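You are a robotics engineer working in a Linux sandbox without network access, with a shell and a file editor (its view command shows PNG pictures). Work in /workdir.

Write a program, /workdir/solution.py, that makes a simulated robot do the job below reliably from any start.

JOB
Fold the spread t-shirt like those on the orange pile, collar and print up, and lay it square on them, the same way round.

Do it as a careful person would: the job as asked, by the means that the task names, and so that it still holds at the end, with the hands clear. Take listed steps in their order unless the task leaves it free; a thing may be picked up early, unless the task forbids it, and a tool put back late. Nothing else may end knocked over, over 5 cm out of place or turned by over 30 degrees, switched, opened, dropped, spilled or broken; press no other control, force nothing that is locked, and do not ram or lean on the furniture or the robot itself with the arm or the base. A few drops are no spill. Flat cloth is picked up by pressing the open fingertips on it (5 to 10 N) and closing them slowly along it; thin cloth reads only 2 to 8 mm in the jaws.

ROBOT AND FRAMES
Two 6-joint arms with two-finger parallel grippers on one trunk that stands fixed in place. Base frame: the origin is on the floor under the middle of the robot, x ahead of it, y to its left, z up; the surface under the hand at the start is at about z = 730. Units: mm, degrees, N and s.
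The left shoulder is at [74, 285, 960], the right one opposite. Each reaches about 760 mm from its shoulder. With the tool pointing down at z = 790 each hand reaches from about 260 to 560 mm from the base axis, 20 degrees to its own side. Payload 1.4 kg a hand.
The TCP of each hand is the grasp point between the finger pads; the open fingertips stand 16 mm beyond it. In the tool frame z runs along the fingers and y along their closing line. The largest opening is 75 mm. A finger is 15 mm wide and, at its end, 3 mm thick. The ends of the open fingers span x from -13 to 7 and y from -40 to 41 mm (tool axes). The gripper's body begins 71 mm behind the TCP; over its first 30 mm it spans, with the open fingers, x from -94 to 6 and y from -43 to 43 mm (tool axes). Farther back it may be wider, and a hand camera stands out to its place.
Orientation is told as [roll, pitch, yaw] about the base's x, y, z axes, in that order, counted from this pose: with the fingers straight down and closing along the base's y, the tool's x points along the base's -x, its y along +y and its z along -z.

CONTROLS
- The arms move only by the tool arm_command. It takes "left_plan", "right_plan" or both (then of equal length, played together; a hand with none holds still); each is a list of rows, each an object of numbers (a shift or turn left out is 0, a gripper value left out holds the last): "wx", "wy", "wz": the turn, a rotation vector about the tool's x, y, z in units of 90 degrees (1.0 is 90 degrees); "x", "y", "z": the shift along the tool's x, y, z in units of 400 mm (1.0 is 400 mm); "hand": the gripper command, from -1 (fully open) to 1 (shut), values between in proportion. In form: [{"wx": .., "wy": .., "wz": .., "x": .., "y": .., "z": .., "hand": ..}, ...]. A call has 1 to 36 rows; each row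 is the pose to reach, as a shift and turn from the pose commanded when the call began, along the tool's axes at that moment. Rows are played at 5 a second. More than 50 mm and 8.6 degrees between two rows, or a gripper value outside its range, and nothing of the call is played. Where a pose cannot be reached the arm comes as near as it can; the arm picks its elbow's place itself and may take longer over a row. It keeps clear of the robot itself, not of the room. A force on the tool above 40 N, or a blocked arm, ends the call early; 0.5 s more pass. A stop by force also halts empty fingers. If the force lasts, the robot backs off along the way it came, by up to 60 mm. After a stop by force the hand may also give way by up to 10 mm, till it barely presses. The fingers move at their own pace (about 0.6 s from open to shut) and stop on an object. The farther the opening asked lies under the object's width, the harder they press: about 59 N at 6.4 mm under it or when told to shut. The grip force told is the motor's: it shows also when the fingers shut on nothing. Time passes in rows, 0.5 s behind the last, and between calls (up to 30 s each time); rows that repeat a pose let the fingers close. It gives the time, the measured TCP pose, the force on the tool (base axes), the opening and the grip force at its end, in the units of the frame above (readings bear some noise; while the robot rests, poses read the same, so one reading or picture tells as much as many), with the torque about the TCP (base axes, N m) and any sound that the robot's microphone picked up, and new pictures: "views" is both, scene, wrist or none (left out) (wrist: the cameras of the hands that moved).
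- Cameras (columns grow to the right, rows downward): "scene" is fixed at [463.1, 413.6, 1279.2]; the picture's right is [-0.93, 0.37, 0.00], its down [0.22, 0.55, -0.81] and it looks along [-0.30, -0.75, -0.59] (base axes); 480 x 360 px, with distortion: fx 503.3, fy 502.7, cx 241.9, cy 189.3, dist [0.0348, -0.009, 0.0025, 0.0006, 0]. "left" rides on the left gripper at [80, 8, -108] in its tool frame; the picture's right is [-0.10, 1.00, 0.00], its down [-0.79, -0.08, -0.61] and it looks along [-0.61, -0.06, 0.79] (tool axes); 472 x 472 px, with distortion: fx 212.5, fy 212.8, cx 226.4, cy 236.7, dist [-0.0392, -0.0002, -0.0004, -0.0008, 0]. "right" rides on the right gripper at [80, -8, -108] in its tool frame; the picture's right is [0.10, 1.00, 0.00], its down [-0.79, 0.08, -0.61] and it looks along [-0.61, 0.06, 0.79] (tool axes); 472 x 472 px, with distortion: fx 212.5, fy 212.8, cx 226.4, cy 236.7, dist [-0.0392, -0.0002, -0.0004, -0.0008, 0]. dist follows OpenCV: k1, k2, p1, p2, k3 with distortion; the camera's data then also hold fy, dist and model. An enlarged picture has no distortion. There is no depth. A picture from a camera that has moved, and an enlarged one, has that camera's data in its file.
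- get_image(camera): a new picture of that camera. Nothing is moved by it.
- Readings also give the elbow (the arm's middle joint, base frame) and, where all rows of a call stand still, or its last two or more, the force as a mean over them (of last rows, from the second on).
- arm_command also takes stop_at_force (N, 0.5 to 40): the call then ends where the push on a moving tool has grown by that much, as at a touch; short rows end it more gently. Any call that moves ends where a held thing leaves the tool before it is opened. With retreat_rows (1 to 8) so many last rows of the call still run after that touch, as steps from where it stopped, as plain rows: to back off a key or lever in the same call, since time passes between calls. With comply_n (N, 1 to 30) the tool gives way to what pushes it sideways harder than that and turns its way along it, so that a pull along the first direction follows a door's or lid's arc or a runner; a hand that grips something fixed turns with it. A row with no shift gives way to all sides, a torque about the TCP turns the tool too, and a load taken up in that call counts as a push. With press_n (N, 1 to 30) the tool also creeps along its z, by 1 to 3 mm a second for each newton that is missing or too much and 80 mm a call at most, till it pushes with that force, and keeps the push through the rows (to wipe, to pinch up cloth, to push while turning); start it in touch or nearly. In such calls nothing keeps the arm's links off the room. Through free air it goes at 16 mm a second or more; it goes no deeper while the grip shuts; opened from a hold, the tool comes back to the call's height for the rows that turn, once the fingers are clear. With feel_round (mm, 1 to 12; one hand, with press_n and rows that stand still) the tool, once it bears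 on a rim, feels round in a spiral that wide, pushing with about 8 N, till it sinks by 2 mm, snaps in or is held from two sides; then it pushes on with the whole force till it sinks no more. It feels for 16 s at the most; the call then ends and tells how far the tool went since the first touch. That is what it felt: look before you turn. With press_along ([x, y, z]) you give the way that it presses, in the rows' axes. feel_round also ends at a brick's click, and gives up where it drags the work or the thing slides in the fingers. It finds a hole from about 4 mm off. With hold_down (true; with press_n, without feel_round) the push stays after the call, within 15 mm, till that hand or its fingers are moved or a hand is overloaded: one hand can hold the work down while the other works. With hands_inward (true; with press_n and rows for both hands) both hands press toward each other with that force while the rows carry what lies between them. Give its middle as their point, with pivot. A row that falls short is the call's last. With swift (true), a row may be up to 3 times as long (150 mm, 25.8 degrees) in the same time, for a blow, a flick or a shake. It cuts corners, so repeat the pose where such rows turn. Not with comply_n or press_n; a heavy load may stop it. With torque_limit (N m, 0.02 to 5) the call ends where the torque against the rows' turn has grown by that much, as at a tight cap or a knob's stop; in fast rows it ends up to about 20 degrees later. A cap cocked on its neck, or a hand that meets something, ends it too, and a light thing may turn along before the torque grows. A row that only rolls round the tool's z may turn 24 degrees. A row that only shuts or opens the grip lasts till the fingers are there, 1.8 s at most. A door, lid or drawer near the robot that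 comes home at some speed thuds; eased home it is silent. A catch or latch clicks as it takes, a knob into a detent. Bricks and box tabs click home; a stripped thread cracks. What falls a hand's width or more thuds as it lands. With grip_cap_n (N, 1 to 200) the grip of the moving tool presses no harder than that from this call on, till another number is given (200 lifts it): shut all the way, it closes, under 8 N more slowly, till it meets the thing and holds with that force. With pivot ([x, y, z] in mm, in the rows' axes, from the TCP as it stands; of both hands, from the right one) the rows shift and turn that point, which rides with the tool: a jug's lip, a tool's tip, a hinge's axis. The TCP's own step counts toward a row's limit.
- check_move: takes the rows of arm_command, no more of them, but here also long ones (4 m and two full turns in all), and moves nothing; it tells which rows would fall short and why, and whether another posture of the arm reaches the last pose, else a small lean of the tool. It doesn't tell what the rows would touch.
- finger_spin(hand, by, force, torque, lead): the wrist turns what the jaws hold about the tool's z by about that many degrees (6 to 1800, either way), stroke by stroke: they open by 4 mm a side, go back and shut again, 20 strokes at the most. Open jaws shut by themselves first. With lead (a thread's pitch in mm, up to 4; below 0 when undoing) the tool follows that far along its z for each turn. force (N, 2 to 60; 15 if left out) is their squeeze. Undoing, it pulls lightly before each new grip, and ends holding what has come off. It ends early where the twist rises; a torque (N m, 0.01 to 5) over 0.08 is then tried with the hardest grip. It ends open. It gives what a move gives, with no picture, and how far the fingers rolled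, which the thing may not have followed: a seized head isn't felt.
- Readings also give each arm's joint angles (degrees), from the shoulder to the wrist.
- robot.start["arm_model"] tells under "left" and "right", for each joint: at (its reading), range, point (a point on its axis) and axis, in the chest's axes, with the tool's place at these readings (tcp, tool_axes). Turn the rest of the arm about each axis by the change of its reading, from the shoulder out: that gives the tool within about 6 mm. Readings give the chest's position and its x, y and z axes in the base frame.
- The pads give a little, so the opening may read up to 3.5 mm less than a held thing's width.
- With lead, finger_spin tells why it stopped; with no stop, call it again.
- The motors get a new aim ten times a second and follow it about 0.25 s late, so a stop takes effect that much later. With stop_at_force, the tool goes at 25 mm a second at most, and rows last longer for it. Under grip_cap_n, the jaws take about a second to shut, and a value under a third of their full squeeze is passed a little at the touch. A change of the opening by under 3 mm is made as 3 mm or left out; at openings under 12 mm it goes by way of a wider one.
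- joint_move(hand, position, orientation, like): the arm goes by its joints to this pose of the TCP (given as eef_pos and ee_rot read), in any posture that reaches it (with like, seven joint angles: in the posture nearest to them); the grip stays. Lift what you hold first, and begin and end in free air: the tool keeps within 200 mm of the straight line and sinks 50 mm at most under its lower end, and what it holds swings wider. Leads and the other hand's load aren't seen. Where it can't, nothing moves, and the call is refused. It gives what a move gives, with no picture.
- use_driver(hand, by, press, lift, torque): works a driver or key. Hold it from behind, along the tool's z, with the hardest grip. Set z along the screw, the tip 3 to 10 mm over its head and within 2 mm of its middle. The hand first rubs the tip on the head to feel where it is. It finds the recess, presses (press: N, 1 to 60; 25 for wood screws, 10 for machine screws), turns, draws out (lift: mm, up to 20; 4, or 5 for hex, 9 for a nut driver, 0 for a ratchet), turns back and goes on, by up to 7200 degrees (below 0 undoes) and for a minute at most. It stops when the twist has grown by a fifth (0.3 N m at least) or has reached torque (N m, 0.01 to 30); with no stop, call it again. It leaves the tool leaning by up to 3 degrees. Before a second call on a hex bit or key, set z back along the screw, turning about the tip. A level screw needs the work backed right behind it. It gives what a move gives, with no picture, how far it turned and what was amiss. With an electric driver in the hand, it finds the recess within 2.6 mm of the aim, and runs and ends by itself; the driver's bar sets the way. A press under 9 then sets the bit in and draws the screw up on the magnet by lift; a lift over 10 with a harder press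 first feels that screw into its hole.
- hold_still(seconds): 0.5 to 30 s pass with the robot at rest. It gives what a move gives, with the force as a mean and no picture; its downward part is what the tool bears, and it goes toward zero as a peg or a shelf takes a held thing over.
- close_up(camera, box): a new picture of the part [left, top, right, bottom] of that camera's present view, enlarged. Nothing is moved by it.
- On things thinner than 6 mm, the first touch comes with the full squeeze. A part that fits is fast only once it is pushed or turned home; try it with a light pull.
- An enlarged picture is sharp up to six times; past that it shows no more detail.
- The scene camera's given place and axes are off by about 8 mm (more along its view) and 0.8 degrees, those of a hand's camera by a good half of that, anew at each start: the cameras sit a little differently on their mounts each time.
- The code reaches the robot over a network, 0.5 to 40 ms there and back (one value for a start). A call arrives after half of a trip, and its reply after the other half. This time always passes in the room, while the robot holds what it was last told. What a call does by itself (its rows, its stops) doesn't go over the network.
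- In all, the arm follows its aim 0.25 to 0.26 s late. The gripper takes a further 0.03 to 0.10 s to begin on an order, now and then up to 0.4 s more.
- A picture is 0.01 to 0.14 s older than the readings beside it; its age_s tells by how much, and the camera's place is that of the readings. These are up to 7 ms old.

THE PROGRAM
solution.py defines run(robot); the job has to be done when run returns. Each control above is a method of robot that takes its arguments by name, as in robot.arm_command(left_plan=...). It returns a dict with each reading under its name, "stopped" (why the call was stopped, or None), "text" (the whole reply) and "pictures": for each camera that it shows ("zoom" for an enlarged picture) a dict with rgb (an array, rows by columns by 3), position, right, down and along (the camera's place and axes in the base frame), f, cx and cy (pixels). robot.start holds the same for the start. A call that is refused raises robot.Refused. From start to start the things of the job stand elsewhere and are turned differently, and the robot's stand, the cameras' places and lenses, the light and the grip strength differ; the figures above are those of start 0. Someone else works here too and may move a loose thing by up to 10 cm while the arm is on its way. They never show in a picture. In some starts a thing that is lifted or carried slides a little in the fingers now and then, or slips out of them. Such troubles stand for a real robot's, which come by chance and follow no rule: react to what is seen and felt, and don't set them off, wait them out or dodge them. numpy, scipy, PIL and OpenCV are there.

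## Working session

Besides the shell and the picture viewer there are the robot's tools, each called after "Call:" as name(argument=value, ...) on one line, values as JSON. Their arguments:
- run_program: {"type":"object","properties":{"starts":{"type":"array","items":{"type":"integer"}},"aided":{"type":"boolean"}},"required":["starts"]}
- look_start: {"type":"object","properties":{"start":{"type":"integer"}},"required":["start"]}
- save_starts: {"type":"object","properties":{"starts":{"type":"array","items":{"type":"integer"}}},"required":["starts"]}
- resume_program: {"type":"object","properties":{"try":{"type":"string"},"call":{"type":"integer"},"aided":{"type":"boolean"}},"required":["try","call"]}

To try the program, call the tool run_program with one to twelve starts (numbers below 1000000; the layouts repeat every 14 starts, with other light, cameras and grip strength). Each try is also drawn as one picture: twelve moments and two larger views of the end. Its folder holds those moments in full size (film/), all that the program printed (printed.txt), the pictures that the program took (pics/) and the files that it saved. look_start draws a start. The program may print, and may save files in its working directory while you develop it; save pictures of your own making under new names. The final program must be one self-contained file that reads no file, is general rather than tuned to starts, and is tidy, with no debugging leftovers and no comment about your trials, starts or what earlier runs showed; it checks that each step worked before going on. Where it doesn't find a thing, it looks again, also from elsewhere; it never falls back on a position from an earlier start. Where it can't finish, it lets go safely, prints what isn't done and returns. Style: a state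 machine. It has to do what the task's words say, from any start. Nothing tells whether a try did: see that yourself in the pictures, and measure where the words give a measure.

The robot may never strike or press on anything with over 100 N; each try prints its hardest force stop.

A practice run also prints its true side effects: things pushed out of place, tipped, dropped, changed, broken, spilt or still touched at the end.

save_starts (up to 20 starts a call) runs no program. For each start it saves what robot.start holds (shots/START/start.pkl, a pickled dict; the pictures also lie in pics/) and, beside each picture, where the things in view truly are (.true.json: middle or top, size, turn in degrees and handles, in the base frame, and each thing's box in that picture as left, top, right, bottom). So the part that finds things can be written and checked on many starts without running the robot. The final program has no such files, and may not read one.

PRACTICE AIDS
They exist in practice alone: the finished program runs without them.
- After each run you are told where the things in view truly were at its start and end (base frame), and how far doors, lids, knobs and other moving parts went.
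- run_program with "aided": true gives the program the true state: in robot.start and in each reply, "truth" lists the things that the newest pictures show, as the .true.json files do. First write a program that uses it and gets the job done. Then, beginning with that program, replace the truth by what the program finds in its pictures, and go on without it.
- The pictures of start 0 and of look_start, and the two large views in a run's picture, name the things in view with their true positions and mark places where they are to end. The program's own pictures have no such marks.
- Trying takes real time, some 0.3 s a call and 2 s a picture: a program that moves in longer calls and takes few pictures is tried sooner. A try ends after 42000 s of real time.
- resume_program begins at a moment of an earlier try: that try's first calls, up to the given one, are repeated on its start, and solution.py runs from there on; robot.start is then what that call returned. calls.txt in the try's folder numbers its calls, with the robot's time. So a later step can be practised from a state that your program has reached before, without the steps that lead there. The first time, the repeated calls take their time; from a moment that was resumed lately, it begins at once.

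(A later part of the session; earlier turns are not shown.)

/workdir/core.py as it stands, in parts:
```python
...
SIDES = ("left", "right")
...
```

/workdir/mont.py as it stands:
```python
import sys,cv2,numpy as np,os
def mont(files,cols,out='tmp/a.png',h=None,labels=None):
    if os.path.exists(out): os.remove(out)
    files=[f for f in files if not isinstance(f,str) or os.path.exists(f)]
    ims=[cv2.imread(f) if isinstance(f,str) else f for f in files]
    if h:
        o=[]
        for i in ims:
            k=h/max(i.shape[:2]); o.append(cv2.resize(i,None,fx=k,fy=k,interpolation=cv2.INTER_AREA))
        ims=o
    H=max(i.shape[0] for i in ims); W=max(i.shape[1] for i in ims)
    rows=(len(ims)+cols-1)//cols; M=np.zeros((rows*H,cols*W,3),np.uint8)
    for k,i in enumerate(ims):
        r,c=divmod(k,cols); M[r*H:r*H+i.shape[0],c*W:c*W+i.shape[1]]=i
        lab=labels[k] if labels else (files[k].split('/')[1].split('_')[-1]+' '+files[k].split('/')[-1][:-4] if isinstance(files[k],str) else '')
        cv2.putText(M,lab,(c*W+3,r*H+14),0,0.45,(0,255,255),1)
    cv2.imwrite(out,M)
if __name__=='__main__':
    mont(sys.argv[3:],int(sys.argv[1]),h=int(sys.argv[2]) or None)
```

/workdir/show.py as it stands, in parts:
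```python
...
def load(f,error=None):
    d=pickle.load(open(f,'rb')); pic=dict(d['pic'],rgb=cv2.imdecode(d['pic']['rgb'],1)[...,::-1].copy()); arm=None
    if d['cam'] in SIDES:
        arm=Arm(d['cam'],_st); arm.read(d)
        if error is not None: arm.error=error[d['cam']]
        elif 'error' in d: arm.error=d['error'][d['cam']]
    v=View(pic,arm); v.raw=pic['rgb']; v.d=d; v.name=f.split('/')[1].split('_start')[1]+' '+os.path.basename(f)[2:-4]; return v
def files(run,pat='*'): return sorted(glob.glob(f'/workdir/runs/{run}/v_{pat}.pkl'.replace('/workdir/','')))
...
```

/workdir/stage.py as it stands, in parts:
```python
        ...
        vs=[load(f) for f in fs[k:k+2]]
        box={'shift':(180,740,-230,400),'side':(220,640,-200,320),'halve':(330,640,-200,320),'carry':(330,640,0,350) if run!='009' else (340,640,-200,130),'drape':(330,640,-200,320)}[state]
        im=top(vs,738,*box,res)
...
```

Call:
run_program(starts=[0,1,2,3,4,5,6,7,8,9,10,11], aided=true)

```text
start 0: the program ran to its end; ended at 145 s after 133 calls; force stops 0; side effects: none; picture: runs/011_start0/film.png
truly, at the start (base frame, mm): orange t-shirt middle [420.0, -46.0, 732.0], its own corners (two of the hem, then the upper outer ends) [[610.0, -215.0, 732.0], [639.0, 84.0, 733.0], [342.0, 193.0, 733.0], [297.0, -265.0, 733.0]], the middle of its top edge [241.0, -28.0, 732.0], 100% lying open; folded orange t-shirt middle [312.0, -521.0, 781.0], turned -90.0 degrees; folded orange t-shirt middle [318.0, -523.0, 760.0], turned -89.0 degrees; folded orange t-shirt middle [312.0, -518.0, 740.0], turned -91.0 degrees
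truly, at the end (base frame, mm): orange t-shirt middle [320.0, -518.0, 808.0], its own corners (two of the hem, then the upper outer ends) [[419.0, -485.0, 801.0], [397.0, -537.0, 809.0], [366.0, -503.0, 818.0], [345.0, -494.0, 813.0]], the middle of its top edge [413.0, -543.0, 827.0], 26% lying open; folded orange t-shirt middle [312.0, -521.0, 781.0], turned -90.0 degrees; folded orange t-shirt middle [318.0, -523.0, 760.0], turned -89.0 degrees; folded orange t-shirt middle [312.0, -518.0, 740.0], turned -91.0 degrees
end None t=145 real=2263

start 1: the program ran to its end; ended at 146 s after 133 calls; force stops 0; side effects: none; picture: runs/011_start1/film.png
truly, at the start (base frame, mm): orange t-shirt middle [494.0, 42.0, 732.0], its own corners (two of the hem, then the upper outer ends) [[702.0, -105.0, 732.0], [697.0, 196.0, 732.0], [389.0, 270.0, 733.0], [397.0, -190.0, 733.0]], the middle of its top edge [314.0, 39.0, 732.0], 100% lying open; folded orange t-shirt middle [412.0, -371.0, 781.0], turned -90.0 degrees; folded orange t-shirt middle [418.0, -373.0, 760.0], turned -89.0 degrees; folded orange t-shirt middle [412.0, -368.0, 740.0], turned -91.0 degrees
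truly, at the end (base frame, mm): orange t-shirt middle [417.0, -383.0, 804.0], its own corners (two of the hem, then the upper outer ends) [[501.0, -342.0, 810.0], [509.0, -411.0, 798.0], [443.0, -361.0, 799.0], [395.0, -340.0, 810.0]], the middle of its top edge [503.0, -372.0, 809.0], 29% lying open; folded orange t-shirt middle [412.0, -371.0, 781.0], turned -90.0 degrees; folded orange t-shirt middle [418.0, -373.0, 760.0], turned -89.0 degrees; folded orange t-shirt middle [412.0, -368.0, 740.0], turned -91.0 degrees
end None t=146 real=2408

start 2: the program ran to its end; ended at 123 s after 117 calls; force stops 1, the hardest at 40 N; side effects: tee is still touched; picture: runs/011_start2/film.png
truly, at the start (base frame, mm): orange t-shirt middle [397.0, 90.0, 732.0], its own corners (two of the hem, then the upper outer ends) [[622.0, -29.0, 732.0], [578.0, 269.0, 732.0], [264.0, 303.0, 733.0], [331.0, -152.0, 733.0]], the middle of its top edge [219.0, 64.0, 732.0], 100% lying open; folded orange t-shirt middle [312.0, -321.0, 781.0], turned -90.0 degrees; folded orange t-shirt middle [318.0, -323.0, 760.0], turned -89.0 degrees; folded orange t-shirt middle [312.0, -318.0, 740.0], turned -91.0 degrees
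truly, at the end (base frame, mm): orange t-shirt middle [486.0, 20.0, 741.0], its own corners (two of the hem, then the upper outer ends) [[444.0, 84.0, 739.0], [536.0, 78.0, 736.0], [470.0, 70.0, 736.0], [421.0, 36.0, 744.0]], the middle of its top edge [470.0, 131.0, 732.0], 38% lying open; folded orange t-shirt middle [312.0, -318.0, 740.0], turned -91.0 degrees; folded orange t-shirt middle [318.0, -323.0, 760.0], turned -89.0 degrees; folded orange t-shirt middle [312.0, -321.0, 781.0], turned -90.0 degrees
carry Interrupted('stopped in row 2 (right hand): the force on the tool passed its limit at 40 N (the readings are from after the stop); the commanded pose 
end carry t=123 real=1928

start 3: the program ran to its end; ended at 142 s after 133 calls; force stops 0; side effects: none; picture: runs/011_start3/film.png
truly, at the start (base frame, mm): orange t-shirt middle [526.0, 87.0, 732.0], its own corners (two of the hem, then the upper outer ends) [[709.0, -90.0, 732.0], [750.0, 209.0, 732.0], [458.0, 329.0, 733.0], [395.0, -127.0, 733.0]], the middle of its top edge [348.0, 112.0, 732.0], 100% lying open; folded orange t-shirt middle [412.0, -321.0, 781.0], turned -90.0 degrees; folded orange t-shirt middle [418.0, -323.0, 760.0], turned -89.0 degrees; folded orange t-shirt middle [412.0, -318.0, 740.0], turned -91.0 degrees
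truly, at the end (base frame, mm): orange t-shirt middle [430.0, -324.0, 800.0], its own corners (two of the hem, then the upper outer ends) [[521.0, -314.0, 795.0], [512.0, -310.0, 791.0], [517.0, -406.0, 741.0], [478.0, -190.0, 735.0]], the middle of its top edge [504.0, -338.0, 795.0], 31% lying open; folded orange t-shirt middle [412.0, -321.0, 781.0], turned -90.0 degrees; folded orange t-shirt middle [418.0, -323.0, 760.0], turned -89.0 degrees; folded orange t-shirt middle [412.0, -318.0, 740.0], turned -91.0 degrees
end None t=142 real=2349

start 4: the program ran to its end; ended at 146 s after 133 calls; force stops 0; side effects: none; picture: runs/011_start4/film.png
truly, at the start (base frame, mm): orange t-shirt middle [416.0, -57.0, 732.0], its own corners (two of the hem, then the upper outer ends) [[636.0, -185.0, 732.0], [604.0, 115.0, 733.0], [291.0, 162.0, 733.0], [340.0, -296.0, 733.0]], the middle of its top edge [237.0, -76.0, 732.0], 100% lying open; folded orange t-shirt middle [312.0, -471.0, 781.0], turned -90.0 degrees; folded orange t-shirt middle [318.0, -473.0, 760.0], turned -89.0 degrees; folded orange t-shirt middle [312.0, -468.0, 740.0], turned -91.0 degrees
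truly, at the end (base frame, mm): orange t-shirt middle [314.0, -475.0, 807.0], its own corners (two of the hem, then the upper outer ends) [[438.0, -421.0, 774.0], [432.0, -526.0, 785.0], [335.0, -456.0, 806.0], [273.0, -463.0, 803.0]], the middle of its top edge [388.0, -486.0, 807.0], 28% lying open; folded orange t-shirt middle [312.0, -471.0, 781.0], turned -90.0 degrees; folded orange t-shirt middle [318.0, -473.0, 760.0], turned -89.0 degrees; folded orange t-shirt middle [312.0, -468.0, 740.0], turned -91.0 degrees
end None t=146 real=2292

start 5: the program ran to its end; ended at 138 s after 134 calls; force stops 0; side effects: none; picture: runs/011_start5/film.png
truly, at the start (base frame, mm): orange t-shirt middle [509.0, 101.0, 732.0], its own corners (two of the hem, then the upper outer ends) [[728.0, -29.0, 732.0], [699.0, 271.0, 732.0], [386.0, 321.0, 733.0], [431.0, -138.0, 733.0]], the middle of its top edge [330.0, 84.0, 732.0], 100% lying open; folded orange t-shirt middle [412.0, -371.0, 781.0], turned -90.0 degrees; folded orange t-shirt middle [418.0, -373.0, 760.0], turned -89.0 degrees; folded orange t-shirt middle [412.0, -368.0, 740.0], turned -91.0 degrees
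truly, at the end (base frame, mm): orange t-shirt middle [398.0, -371.0, 804.0], its own corners (two of the hem, then the upper outer ends) [[489.0, -338.0, 800.0], [488.0, -392.0, 806.0], [422.0, -341.0, 805.0], [388.0, -388.0, 796.0]], the middle of its top edge [492.0, -381.0, 801.0], 28% lying open; folded orange t-shirt middle [412.0, -371.0, 781.0], turned -90.0 degrees; folded orange t-shirt middle [418.0, -373.0, 760.0], turned -89.0 degrees; folded orange t-shirt middle [412.0, -368.0, 740.0], turned -91.0 degrees
end None t=138 real=2201

start 6: the program ran to its end; ended at 156 s after 144 calls; force stops 0; side effects: none; picture: runs/011_start6/film.png
truly, at the start (base frame, mm): orange t-shirt middle [501.0, 123.0, 732.0], its own corners (two of the hem, then the upper outer ends) [[678.0, -60.0, 732.0], [729.0, 237.0, 732.0], [440.0, 366.0, 733.0], [363.0, -87.0, 733.0]], the middle of its top edge [324.0, 153.0, 732.0], 100% lying open; folded orange t-shirt middle [412.0, -321.0, 781.0], turned -90.0 degrees; folded orange t-shirt middle [418.0, -323.0, 760.0], turned -89.0 degrees; folded orange t-shirt middle [412.0, -318.0, 740.0], turned -91.0 degrees
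truly, at the end (base frame, mm): orange t-shirt middle [414.0, -328.0, 807.0], its own corners (two of the hem, then the upper outer ends) [[501.0, -287.0, 801.0], [507.0, -360.0, 795.0], [482.0, -337.0, 816.0], [387.0, -261.0, 802.0]], the middle of its top edge [512.0, -339.0, 811.0], 29% lying open; folded orange t-shirt middle [412.0, -321.0, 781.0], turned -90.0 degrees; folded orange t-shirt middle [418.0, -323.0, 760.0], turned -89.0 degrees; folded orange t-shirt middle [412.0, -318.0, 740.0], turned -91.0 degrees
end None t=156 real=2360

start 7: the program ran to its end; ended at 156 s after 133 calls; force stops 0; side effects: none; picture: runs/011_start7/film.png
truly, at the start (base frame, mm): orange t-shirt middle [429.0, 78.0, 732.0], its own corners (two of the hem, then the upper outer ends) [[627.0, -81.0, 732.0], [641.0, 219.0, 732.0], [338.0, 312.0, 733.0], [318.0, -148.0, 733.0]], the middle of its top edge [249.0, 86.0, 732.0], 100% lying open; folded orange t-shirt middle [312.0, -371.0, 781.0], turned -90.0 degrees; folded orange t-shirt middle [318.0, -373.0, 760.0], turned -89.0 degrees; folded orange t-shirt middle [312.0, -368.0, 740.0], turned -91.0 degrees
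truly, at the end (base frame, mm): orange t-shirt middle [294.0, -374.0, 808.0], its own corners (two of the hem, then the upper outer ends) [[381.0, -364.0, 801.0], [409.0, -406.0, 799.0], [309.0, -355.0, 801.0], [266.0, -361.0, 805.0]], the middle of its top edge [372.0, -354.0, 823.0], 26% lying open; folded orange t-shirt middle [312.0, -371.0, 781.0], turned -90.0 degrees; folded orange t-shirt middle [318.0, -373.0, 760.0], turned -89.0 degrees; folded orange t-shirt middle [312.0, -368.0, 740.0], turned -91.0 degrees
end None t=156 real=2581

start 8: the program ran to its end; ended at 133 s after 123 calls; force stops 0; side effects: none; picture: runs/011_start8/film.png
truly, at the start (base frame, mm): orange t-shirt middle [467.0, -4.0, 732.0], its own corners (two of the hem, then the upper outer ends) [[635.0, -195.0, 732.0], [700.0, 99.0, 732.0], [418.0, 242.0, 733.0], [319.0, -207.0, 733.0]], the middle of its top edge [291.0, 35.0, 732.0], 100% lying open; folded orange t-shirt middle [362.0, -421.0, 781.0], turned -90.0 degrees; folded orange t-shirt middle [368.0, -423.0, 760.0], turned -89.0 degrees; folded orange t-shirt middle [362.0, -418.0, 740.0], turned -91.0 degrees
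truly, at the end (base frame, mm): orange t-shirt middle [349.0, -422.0, 807.0], its own corners (two of the hem, then the upper outer ends) [[457.0, -373.0, 810.0], [472.0, -413.0, 800.0], [341.0, -384.0, 814.0], [340.0, -433.0, 800.0]], the middle of its top edge [432.0, -435.0, 809.0], 26% lying open; folded orange t-shirt middle [362.0, -421.0, 781.0], turned -90.0 degrees; folded orange t-shirt middle [368.0, -423.0, 760.0], turned -89.0 degrees; folded orange t-shirt middle [362.0, -418.0, 740.0], turned -91.0 degrees
end None t=133 real=2071

start 9: the program ran to its end; ended at 140 s after 125 calls; force stops 0; side effects: none; picture: runs/011_start9/film.png
truly, at the start (base frame, mm): orange t-shirt middle [432.0, -45.0, 732.0], its own corners (two of the hem, then the upper outer ends) [[616.0, -221.0, 732.0], [655.0, 78.0, 733.0], [362.0, 197.0, 733.0], [302.0, -260.0, 733.0]], the middle of its top edge [254.0, -21.0, 732.0], 100% lying open; folded orange t-shirt middle [312.0, -471.0, 781.0], turned -90.0 degrees; folded orange t-shirt middle [318.0, -473.0, 760.0], turned -89.0 degrees; folded orange t-shirt middle [312.0, -468.0, 740.0], turned -91.0 degrees
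truly, at the end (base frame, mm): orange t-shirt middle [293.0, -477.0, 806.0], its own corners (two of the hem, then the upper outer ends) [[396.0, -434.0, 800.0], [413.0, -502.0, 799.0], [287.0, -434.0, 822.0], [274.0, -471.0, 796.0]], the middle of its top edge [374.0, -488.0, 797.0], 29% lying open; folded orange t-shirt middle [312.0, -471.0, 781.0], turned -90.0 degrees
end None t=140 real=2299

start 10: the program ran to its end; ended at 152 s after 132 calls; force stops 0; side effects: none; picture: runs/011_start10/film.png
truly, at the start (base frame, mm): orange t-shirt middle [481.0, -89.0, 732.0], its own corners (two of the hem, then the upper outer ends) [[695.0, -227.0, 732.0], [677.0, 73.0, 732.0], [366.0, 134.0, 733.0], [394.0, -325.0, 733.0]], the middle of its top edge [301.0, -100.0, 732.0], 100% lying open; folded orange t-shirt middle [362.0, -521.0, 781.0], turned -90.0 degrees; folded orange t-shirt middle [368.0, -523.0, 760.0], turned -89.0 degrees; folded orange t-shirt middle [362.0, -518.0, 740.0], turned -91.0 degrees
truly, at the end (base frame, mm): orange t-shirt middle [382.0, -525.0, 805.0], its own corners (two of the hem, then the upper outer ends) [[414.0, -534.0, 807.0], [467.0, -494.0, 802.0], [453.0, -512.0, 796.0], [425.0, -430.0, 782.0]], the middle of its top edge [479.0, -524.0, 816.0], 30% lying open; folded orange t-shirt middle [358.0, -522.0, 781.0], turned -90.0 degrees
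end None t=152 real=2489

start 11: the program ran to its end; ended at 150 s after 134 calls; force stops 0; side effects: none; picture: runs/011_start11/film.png
truly, at the start (base frame, mm): orange t-shirt middle [479.0, 93.0, 732.0], its own corners (two of the hem, then the upper outer ends) [[618.0, -120.0, 732.0], [723.0, 162.0, 732.0], [464.0, 344.0, 733.0], [303.0, -88.0, 733.0]], the middle of its top edge [310.0, 156.0, 732.0], 100% lying open; folded orange t-shirt middle [362.0, -371.0, 781.0], turned -90.0 degrees; folded orange t-shirt middle [369.0, -373.0, 760.0], turned -89.0 degrees; folded orange t-shirt middle [363.0, -368.0, 740.0], turned -91.0 degrees
truly, at the end (base frame, mm): orange t-shirt middle [341.0, -374.0, 808.0], its own corners (two of the hem, then the upper outer ends) [[470.0, -348.0, 799.0], [468.0, -399.0, 808.0], [348.0, -329.0, 808.0], [329.0, -392.0, 799.0]], the middle of its top edge [400.0, -367.0, 813.0], 27% lying open; folded orange t-shirt middle [362.0, -371.0, 781.0], turned -90.0 degrees; folded orange t-shirt middle [369.0, -373.0, 760.0], turned -89.0 degrees; folded orange t-shirt middle [363.0, -368.0, 740.0], turned -91.0 degrees
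end None t=150 real=2370
```

```bash
cd /workdir; sed -i "s/'carry':(330,640,0,350) if run!='009' else (340,640,-200,130)/'carry':(330,620,-130,200)/; s/'halve':(330,640,-200,320)/'halve':(340,600,-180,290)/" stage.py; python stage.py 011 halve 1.25; cp tmp/a.png tmp/s2.png; python stage.py 011 carry 1.1; cp tmp/a.png tmp/s3.png; python stage.py 011 inspect 1.0; cp tmp/a.png tmp/s4.png; grep -h "> strip" runs/011_start{?,??}/log.txt
```

```text
  > strip [ 470.2 -130.    90.4   89.7   89.7   88.5   85.6] [1.  0.9 0.3]
  > strip [ 492.5 -146.5   90.2   81.6   80.4   96.1   95.5] [1.  1.  0.9]
  > strip [ 480.3 -144.7   92.    84.8   83.4   95.2   99.8] [1.  0.9 0.9]
  > strip [ 484.  -140.3   90.5   85.2   88.4   81.7  100.1] [1. 1. 1.]
  > strip [ 468.9 -132.3   88.6   86.5   84.1   80.    91. ] [1.  1.  0.9]
  > strip [ 484.1 -134.5   89.3   89.    88.    83.1   85.8] [1.  1.  0.9]
  > strip [ 482.6 -138.9   91.9   90.2   82.2   87.5   92.5] [1. 1. 1.]
  > strip [ 477.7 -145.    88.    89.3   84.9   91.8   89.9] [1.  1.  0.9]
  > strip [ 491.3 -139.5   92.4   78.9   81.1  105.8   92. ] [1.  1.  0.9]
  > strip [ 472.2 -132.8   89.3   86.7   88.6   99.5   81.1] [1. 1. 1.]
  > strip [ 468.  -134.2   87.6   84.1   79.8  112.7   92.6] [1. 1. 1.]
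  > strip [ 475.4 -141.    87.7   90.9   82.1   90.2   91.3] [1. 1. 1.]
```

View /workdir/tmp/s2.png

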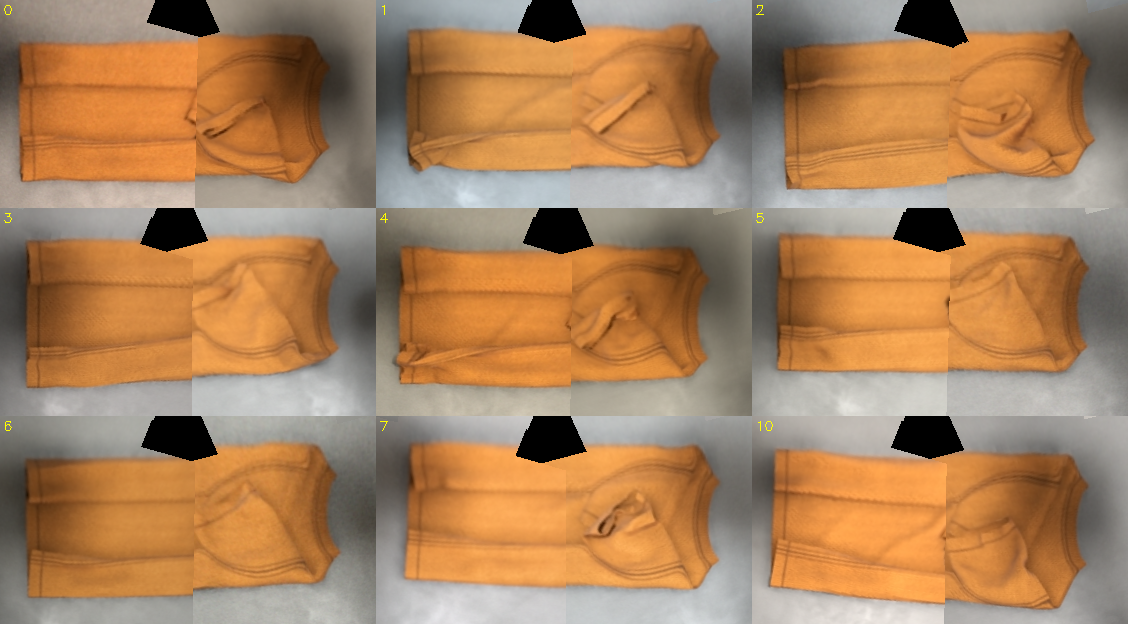

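View /workdir/tmp/s3.png

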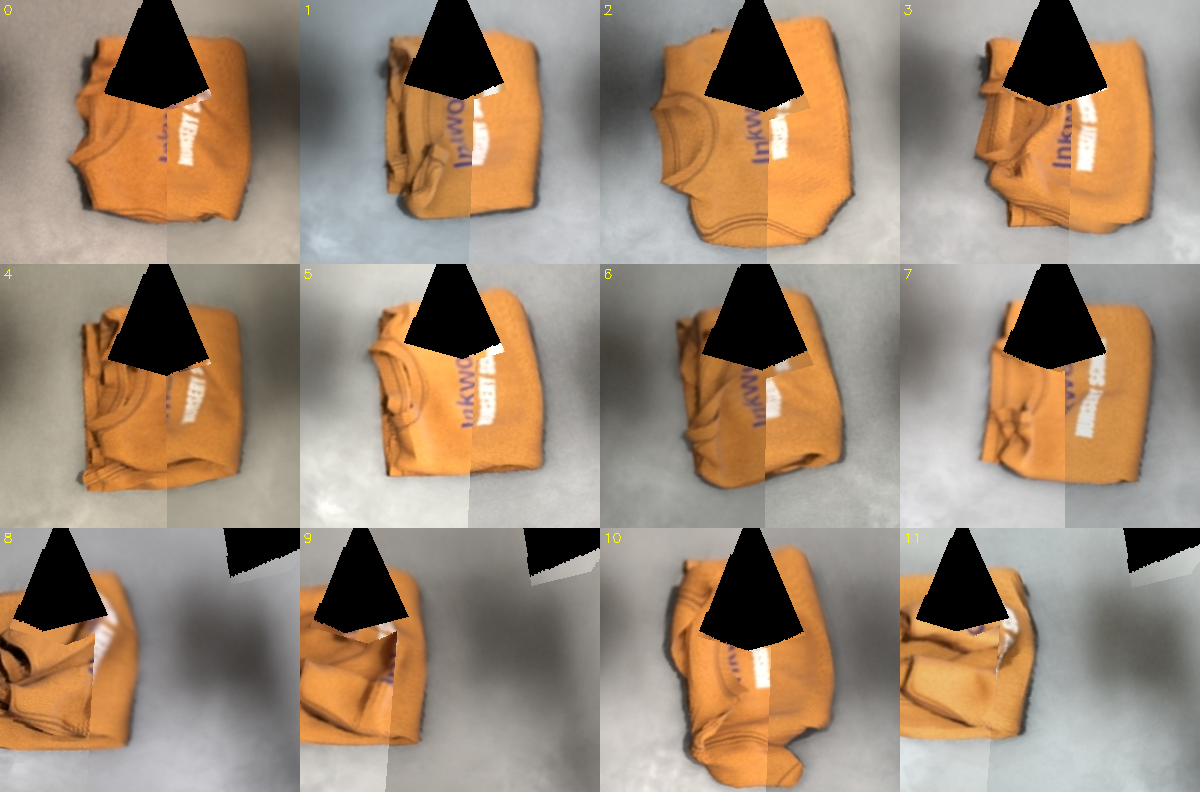

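View /workdir/tmp/s4.png

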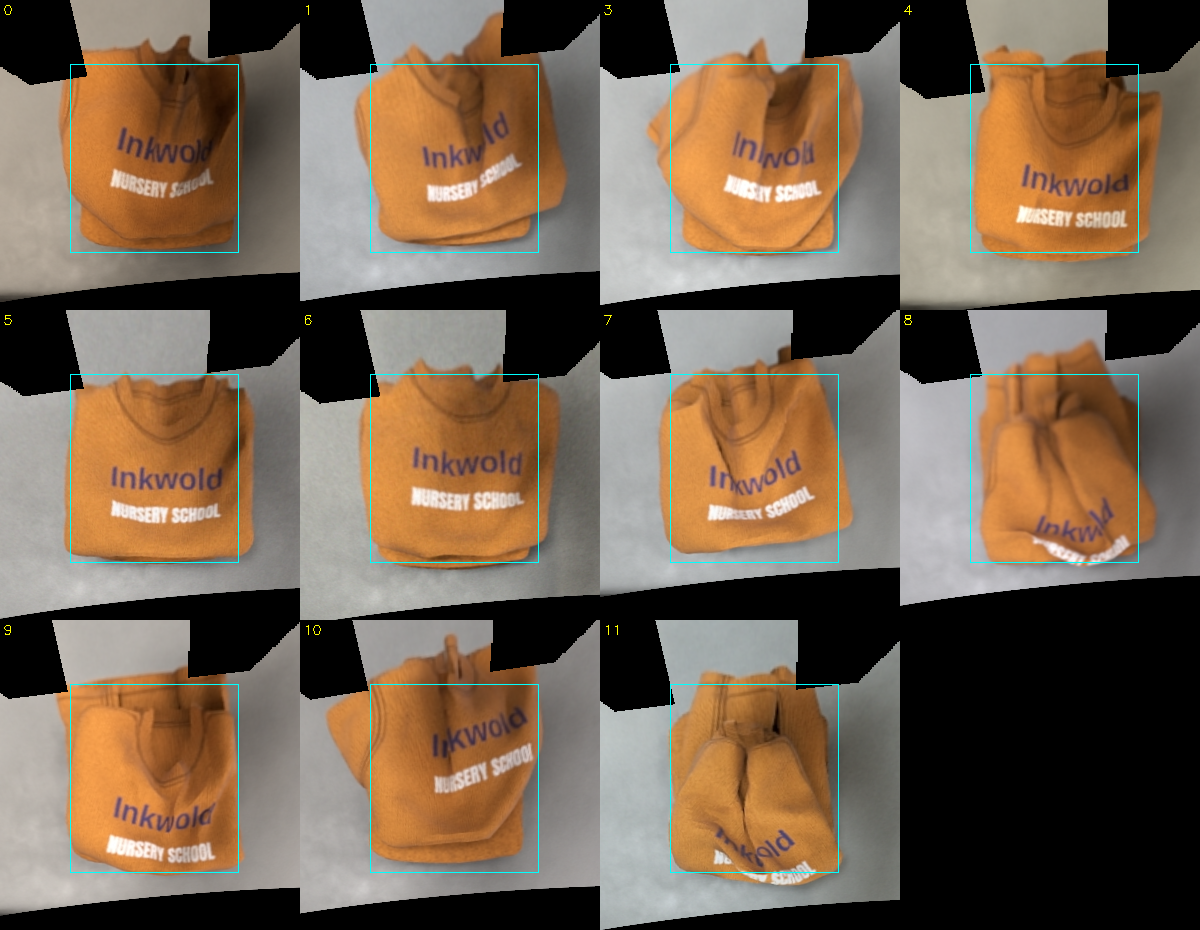

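```bash
cd /workdir; python - <<'E'
from show import *
vs=[]
for s in (5,6,4,0,1,7):
    fs=files(f'011_start{s}','*carry_right*'); fl=files(f'011_start{s}','*carry_left*'); vs+=[load(f) for f in fl[:1]+fs[3:7]]
mont([v.raw[0:290,90:380,::-1] for v in vs],5,h=250,labels=[v.name for v in vs])
E
for s in 5 6 4 0 1 7; do echo S$s; grep -A30 "> bundle" runs/011_start$s/log.txt | grep "bundle\|bite\|op [0-9]\.\|op 1[0-9]\." | head -4 | cut -c1-140; done
```

```text
S5
  > bundle [475.4 127.8 -86.8 189.  184.  742.7] [0.9 0.8 0.8]
  #120 t120.0 r1823 r tip[483,-30,742] err[-2,17,-14] told[-5,-10,-23] F[-2,0,4] op 6.8/14 
  #121 t120.7 r1852 r tip[483,-30,742] err[-2,17,-14] told[-5,-10,-23] F[0,1,4] op 6.8/14 
  > bite 157.87 -1.31
S6
  > bundle [454.  121.8 -78.4 182.8 174.2 742.1] [0.8 0.8 0.7]
  #130 t136.0 r2020 r tip[480,-38,733] err[-8,5,-22] told[-1,-11,-22] F[-8,0,5] op 4.0/60 
  #131 t136.7 r2038 r tip[480,-39,733] err[-7,5,-22] told[-1,-11,-22] F[-8,0,4] op 4.0/60 
  > bite 162.33 -6.55
S4
  > bundle [465.9 121.4 -86.7 183.2 190.3 742. ] [0.5 0.7 0.8]
  #119 t126.7 r1875 r tip[471,-32,737] err[-5,16,-18] told[-3,-8,-18] F[-5,-1,4] op 6.2/14 
  #120 t127.4 r1895 r tip[471,-32,737] err[-5,16,-18] told[-3,-8,-18] F[-3,-1,4] op 6.2/13 
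  > bite 153.31 -3.94
S0
  > bundle [483.2 120.5 -92.9 193.8 197.3 742.1] [0.8 0.9 0.7]
  #119 t126.1 r1939 r tip[471,-44,735] err[-3,15,-21] told[-8,-11,-21] F[1,1,3] op 5.9/10 
  #120 t126.8 r1956 r tip[471,-44,734] err[-3,15,-21] told[-8,-11,-21] F[2,0,3] op 5.9/11 
  > bite 164.94 -4.36
S1
  > bundle [452.4 119.  -89.8 180.1 127.  741.7] [0.6 0.6 0.4]
  #119 t127.4 r2058 r tip[451,-32,739] err[-2,15,-17] told[-6,-7,-16] F[1,0,4] op 3.9/59 
  #120 t128.1 r2076 r tip[451,-32,739] err[-2,15,-17] told[-6,-7,-16] F[1,0,3] op 3.9/59 
  > bite 151.11 -1.62
S7
  > bundle [490.  120.2 -97.4 192.  187.8 742.6] [0.8 0.9 0.8]
  #119 t136.5 r2276 r tip[465,-38,734] err[-2,14,-15] told[-10,-13,-20] F[1,0,4] op 7.2/14 
  #120 t137.2 r2306 r tip[465,-38,734] err[-2,14,-15] told[-10,-13,-20] F[1,0,4] op 7.2/14 
  > bite 160.42 -4.14
```

View /workdir/tmp/a.png

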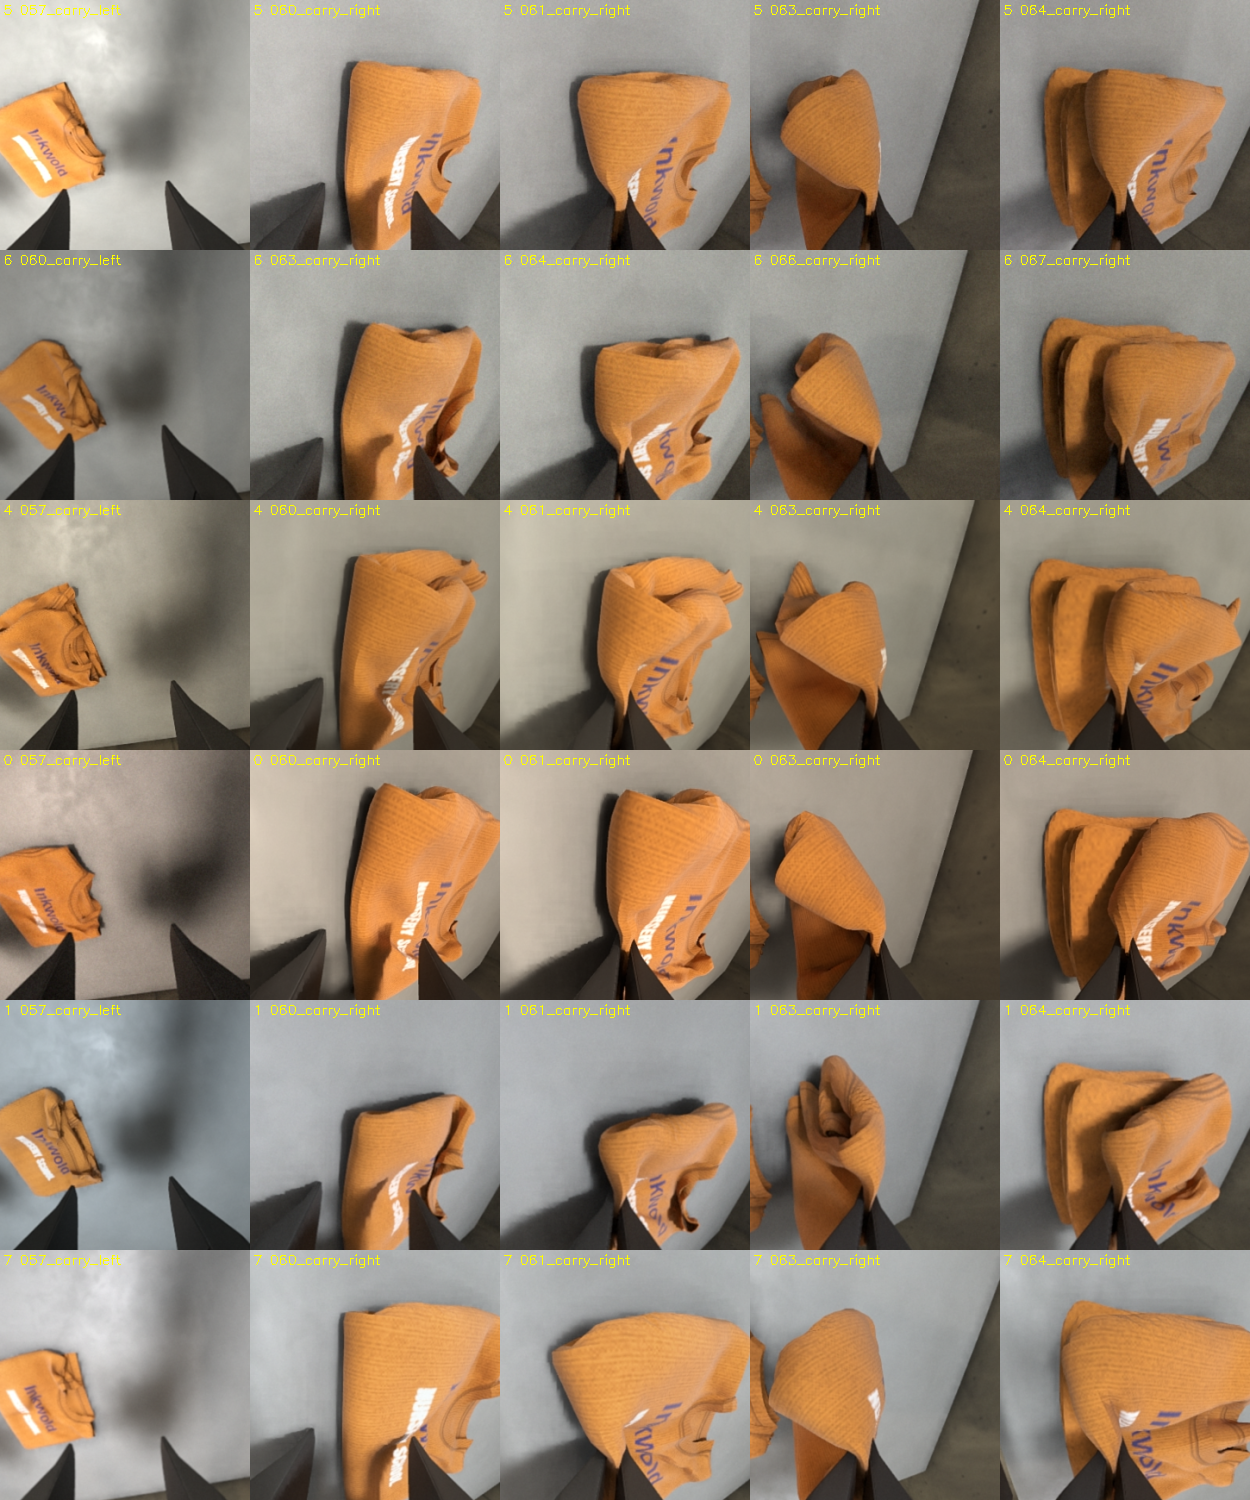

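```bash
cd /workdir; python - <<'E'
from show import *
vs=[]
for s in (5,0,1):
  for h in SIDES:
    fs=files(f'011_start{s}',f'*halve_{h}*'); vs+=[load(f) for f in fs[1:6]]
mont([v.raw[0:290,70:400,::-1] for v in vs],5,h=240,labels=[v.name for v in vs])
E
for s in 5 0 1; do echo S$s; sed -n '/> strip/,/== carry/p' runs/011_start$s/log.txt | grep -v "op 4[78]\|op 7[45]" | cut -c1-190; done
```

```text
S5
  > strip [ 484.1 -134.5   89.3   89.    88.    83.1   85.8] [1.  1.  0.9]
  > hover left [1.] [-13.    5.7] -3.0
  > hover right [0.9] [-5.   6.7] -3.0
  #89 t89.2 r1413 l tip[416,-94,735] err[2,-12,-3] told[-20,33,-33] F[0,-4,9] op 2.6/21 | r tip[546,-92,736] err[7,-7,0] told[-27,-4,-37] F[3,2,11] op 3.7/36 
  #90 t89.9 r1434 l tip[416,-94,735] err[2,-12,-3] told[-20,33,-33] F[-1,-2,9] op 2.6/20 | r tip[546,-92,736] err[7,-7,0] told[-27,-4,-37] F[4,1,11] op 3.7/35 
  > drawn [  5.6 -10.5]
  #93 t93.3 r1528 l tip[419,-196,844] err[3,2,1] told[-5,-2,-9] F[-5,6,0] op 2.4/20 | r tip[543,-201,837] err[-2,-2,-6] told[5,1,19] F[0,-1,-3] op 3.5/34 
      T mid [478 -81 769] top 851 neck [ 486 -220  817] hem [432 100 499 102] slv [ 440 -167  511 -145]
  #97 t96.5 r1633 l tip[415,82,750] err[-2,1,-3] told[-1,5,-8] F[0,-1,1] op 2.4/19 | r tip[539,77,753] err[-7,-3,1] told[10,7,-6] F[-7,-4,2] op 3.5/34 
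      T mid [476  25 743] top 775 neck [482  69 771] hem [429 105 497 111] slv [443  53 489  22]
  #101 t97.6 r1675 l tip[419,81,751] err[2,1,-2] told[-5,6,-8] F[0,0,2] op 35.4/0 | r tip[547,83,760] err[0,3,7] told[2,1,-13] F[-6,-2,2] op 35.4/0 
      T mid [480  25 743] top 777 neck [489  62 777] hem [431 107 501 114] slv [446  55 492  24]
  #102 t99.3 r1721 l tip[417,96,864] err[-1,0,0] told[4,0,10] F[-1,0,-2] op 35.4/0 | r tip[548,96,862] err[1,2,-1] told[0,1,15] F[0,0,-2] op 35.4/0 
      T mid [480  27 743] top 770 neck [479 114 741] hem [432 108 501 114] slv [446  55 492  24]
  #103 t101.1 r1732 l tip[423,242,921] err[6,-4,-3] told[-5,9,0] F[-5,1,-1] op 35.4/0 
== carry after call 103
S0
  > strip [ 470.2 -130.    90.4   89.7   89.7   88.5   85.6] [1.  0.9 0.3]
  > hover left [1.] [-4.   7.4] -5.5
  > hover right [0.9] [-3.5  7.9] -3.5
      T mid [460  70 737] top 771 neck [ 466 -106  732] hem [415 265 488 266] slv [416 -32 468 -35]
      T mid [460  70 737] top 773 neck [ 467 -106  732] hem [415 265 488 266] slv [417 -33 471 -33]
  #89 t95.5 r1549 l tip[407,-93,741] err[3,-17,2] told[-14,31,-28] F[-1,-2,7] op 2.5/23 | r tip[527,-84,730] err[1,-6,-5] told[-23,-3,-32] F[3,0,9] op 2.9/20 
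  #90 t96.3 r1569 l tip[407,-93,741] err[3,-17,3] told[-14,31,-28] F[-1,-2,8] op 2.5/23 | r tip[527,-84,730] err[1,-6,-5] told[-23,-3,-32] F[3,1,11] op 2.9/21 
  > drawn [  4.6 -10.5]
  #93 t99.7 r1681 l tip[409,-171,883] err[1,-1,0] told[-2,-1,-5] F[-3,5,0] op 2.3/22 | r tip[525,-171,877] err[-2,-1,-6] told[3,0,18] F[-2,1,-2] op 2.7/19 
      T mid [463 -77 785] top 892 neck [ 483 -183  877] hem [420  90 490  94] slv [ 429 -153  461 -128]
  #97 t102.9 r1770 l tip[403,80,750] err[-4,0,-3] told[1,6,-8] F[0,0,2] op 2.3/22 | r tip[520,79,754] err[-7,-1,2] told[8,4,-8] F[-4,-2,1] op 2.7/19 
      T mid [466  22 743] top 774 neck [474  70 762] hem [424  92 492  97] slv [440  57 445  22]
      T mid [467  23 743] top 774 neck [476  73 763] hem [426  93 493  97] slv [442  58 446  23]
  #101 t103.9 r1804 l tip[407,80,751] err[0,0,-2] told[-3,5,-8] F[0,0,2] op 36.3/0 | r tip[524,83,757] err[-3,3,4] told[4,0,-10] F[-6,-3,2] op 35.7/0 
      T mid [471  17 742] top 778 neck [484  58 762] hem [435  92 502  90] slv [448  55 450  19]
  #102 t105.5 r1845 l tip[413,91,867] err[6,-3,4] told[-3,3,6] F[-1,0,-2] op 36.3/0 | r tip[532,98,861] err[5,3,-3] told[-5,0,16] F[0,0,-2] op 35.7/0 
      T mid [473  18 743] top 775 neck [485 108 732] hem [440  93 507  89] slv [451  55 452  19]
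  #103 t107.2 r1857 l tip[419,236,924] err[6,-5,-3] told[-6,10,0] F[-6,1,-1] op 36.3/0 
== carry after call 103
S1
  > strip [ 492.5 -146.5   90.2   81.6   80.4   96.1   95.5] [1.  1.  0.9]
  > hover left [0.9] [-4.9  5.9] -7.5
  > hover right [0.9] [-8.2  8.3] -2.5
  #88 t92.4 r1529 l tip[424,-107,741] err[4,-16,2] told[-19,33,-34] F[-1,-3,10] op 2.5/21 | r tip[544,-103,736] err[8,-8,1] told[-27,-2,-36] F[5,1,11] op 3.4/25 
      T mid [471  33 737] top 762 neck [ 483 -134  744] hem [407 228 495 231] slv [431 -77 479 -71]
  #89 t93.1 r1558 l tip[424,-107,741] err[4,-16,2] told[-19,33,-34] F[-2,-2,8] op 2.5/21 | r tip[544,-103,736] err[8,-8,1] told[-27,-2,-36] F[4,1,11] op 3.4/25 
  > drawn [  5.8 -12.2]
  #92 t96.1 r1656 l tip[425,-170,876] err[1,1,-7] told[-3,-3,12] F[-1,1,-2] op 2.2/20 | r tip[543,-173,879] err[-2,-3,-4] told[3,2,17] F[-1,0,-2] op 3.3/24 
      T mid [480 -79 784] top 890 neck [ 485 -193  849] hem [428  92 516  90] slv [ 436 -147  495 -127]
  #96 t99.3 r1752 l tip[420,81,751] err[-2,2,-2] told[-1,5,-9] F[0,-1,1] op 2.2/20 | r tip[538,78,753] err[-5,-3,0] told[5,5,-9] F[-5,-3,2] op 3.3/24 
      T mid [474  21 743] top 768 neck [475  53 757] hem [427  99 515  97] slv [449  32 423   0]
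  #100 t105.3 r1906 l tip[422,83,750] err[-1,3,-3] told[-3,3,-8] F[0,-1,3] op 36.3/0 | r tip[541,80,757] err[-3,0,4] told[2,2,-13] F[-3,-2,1] op 36.1/0 
      T mid [475  20 743] top 778 neck [478  45 755] hem [430 102 516  96] slv [449  32 424   0]
  #101 t106.8 r1940 l tip[429,93,865] err[6,-2,1] told[-3,1,9] F[-1,-1,-2] op 36.3/0 | r tip[546,98,863] err[2,3,0] told[-2,0,14] F[0,-1,-1] op 36.3/0 
      T mid [475  20 744] top 786 neck [479  52 757] hem [430 102 516  97] slv [449  32 424   0]
  #102 t108.6 r1962 l tip[434,238,921] err[4,-5,-3] told[-5,10,0] F[-4,0,-1] op 36.3/0 
== carry after call 102
```

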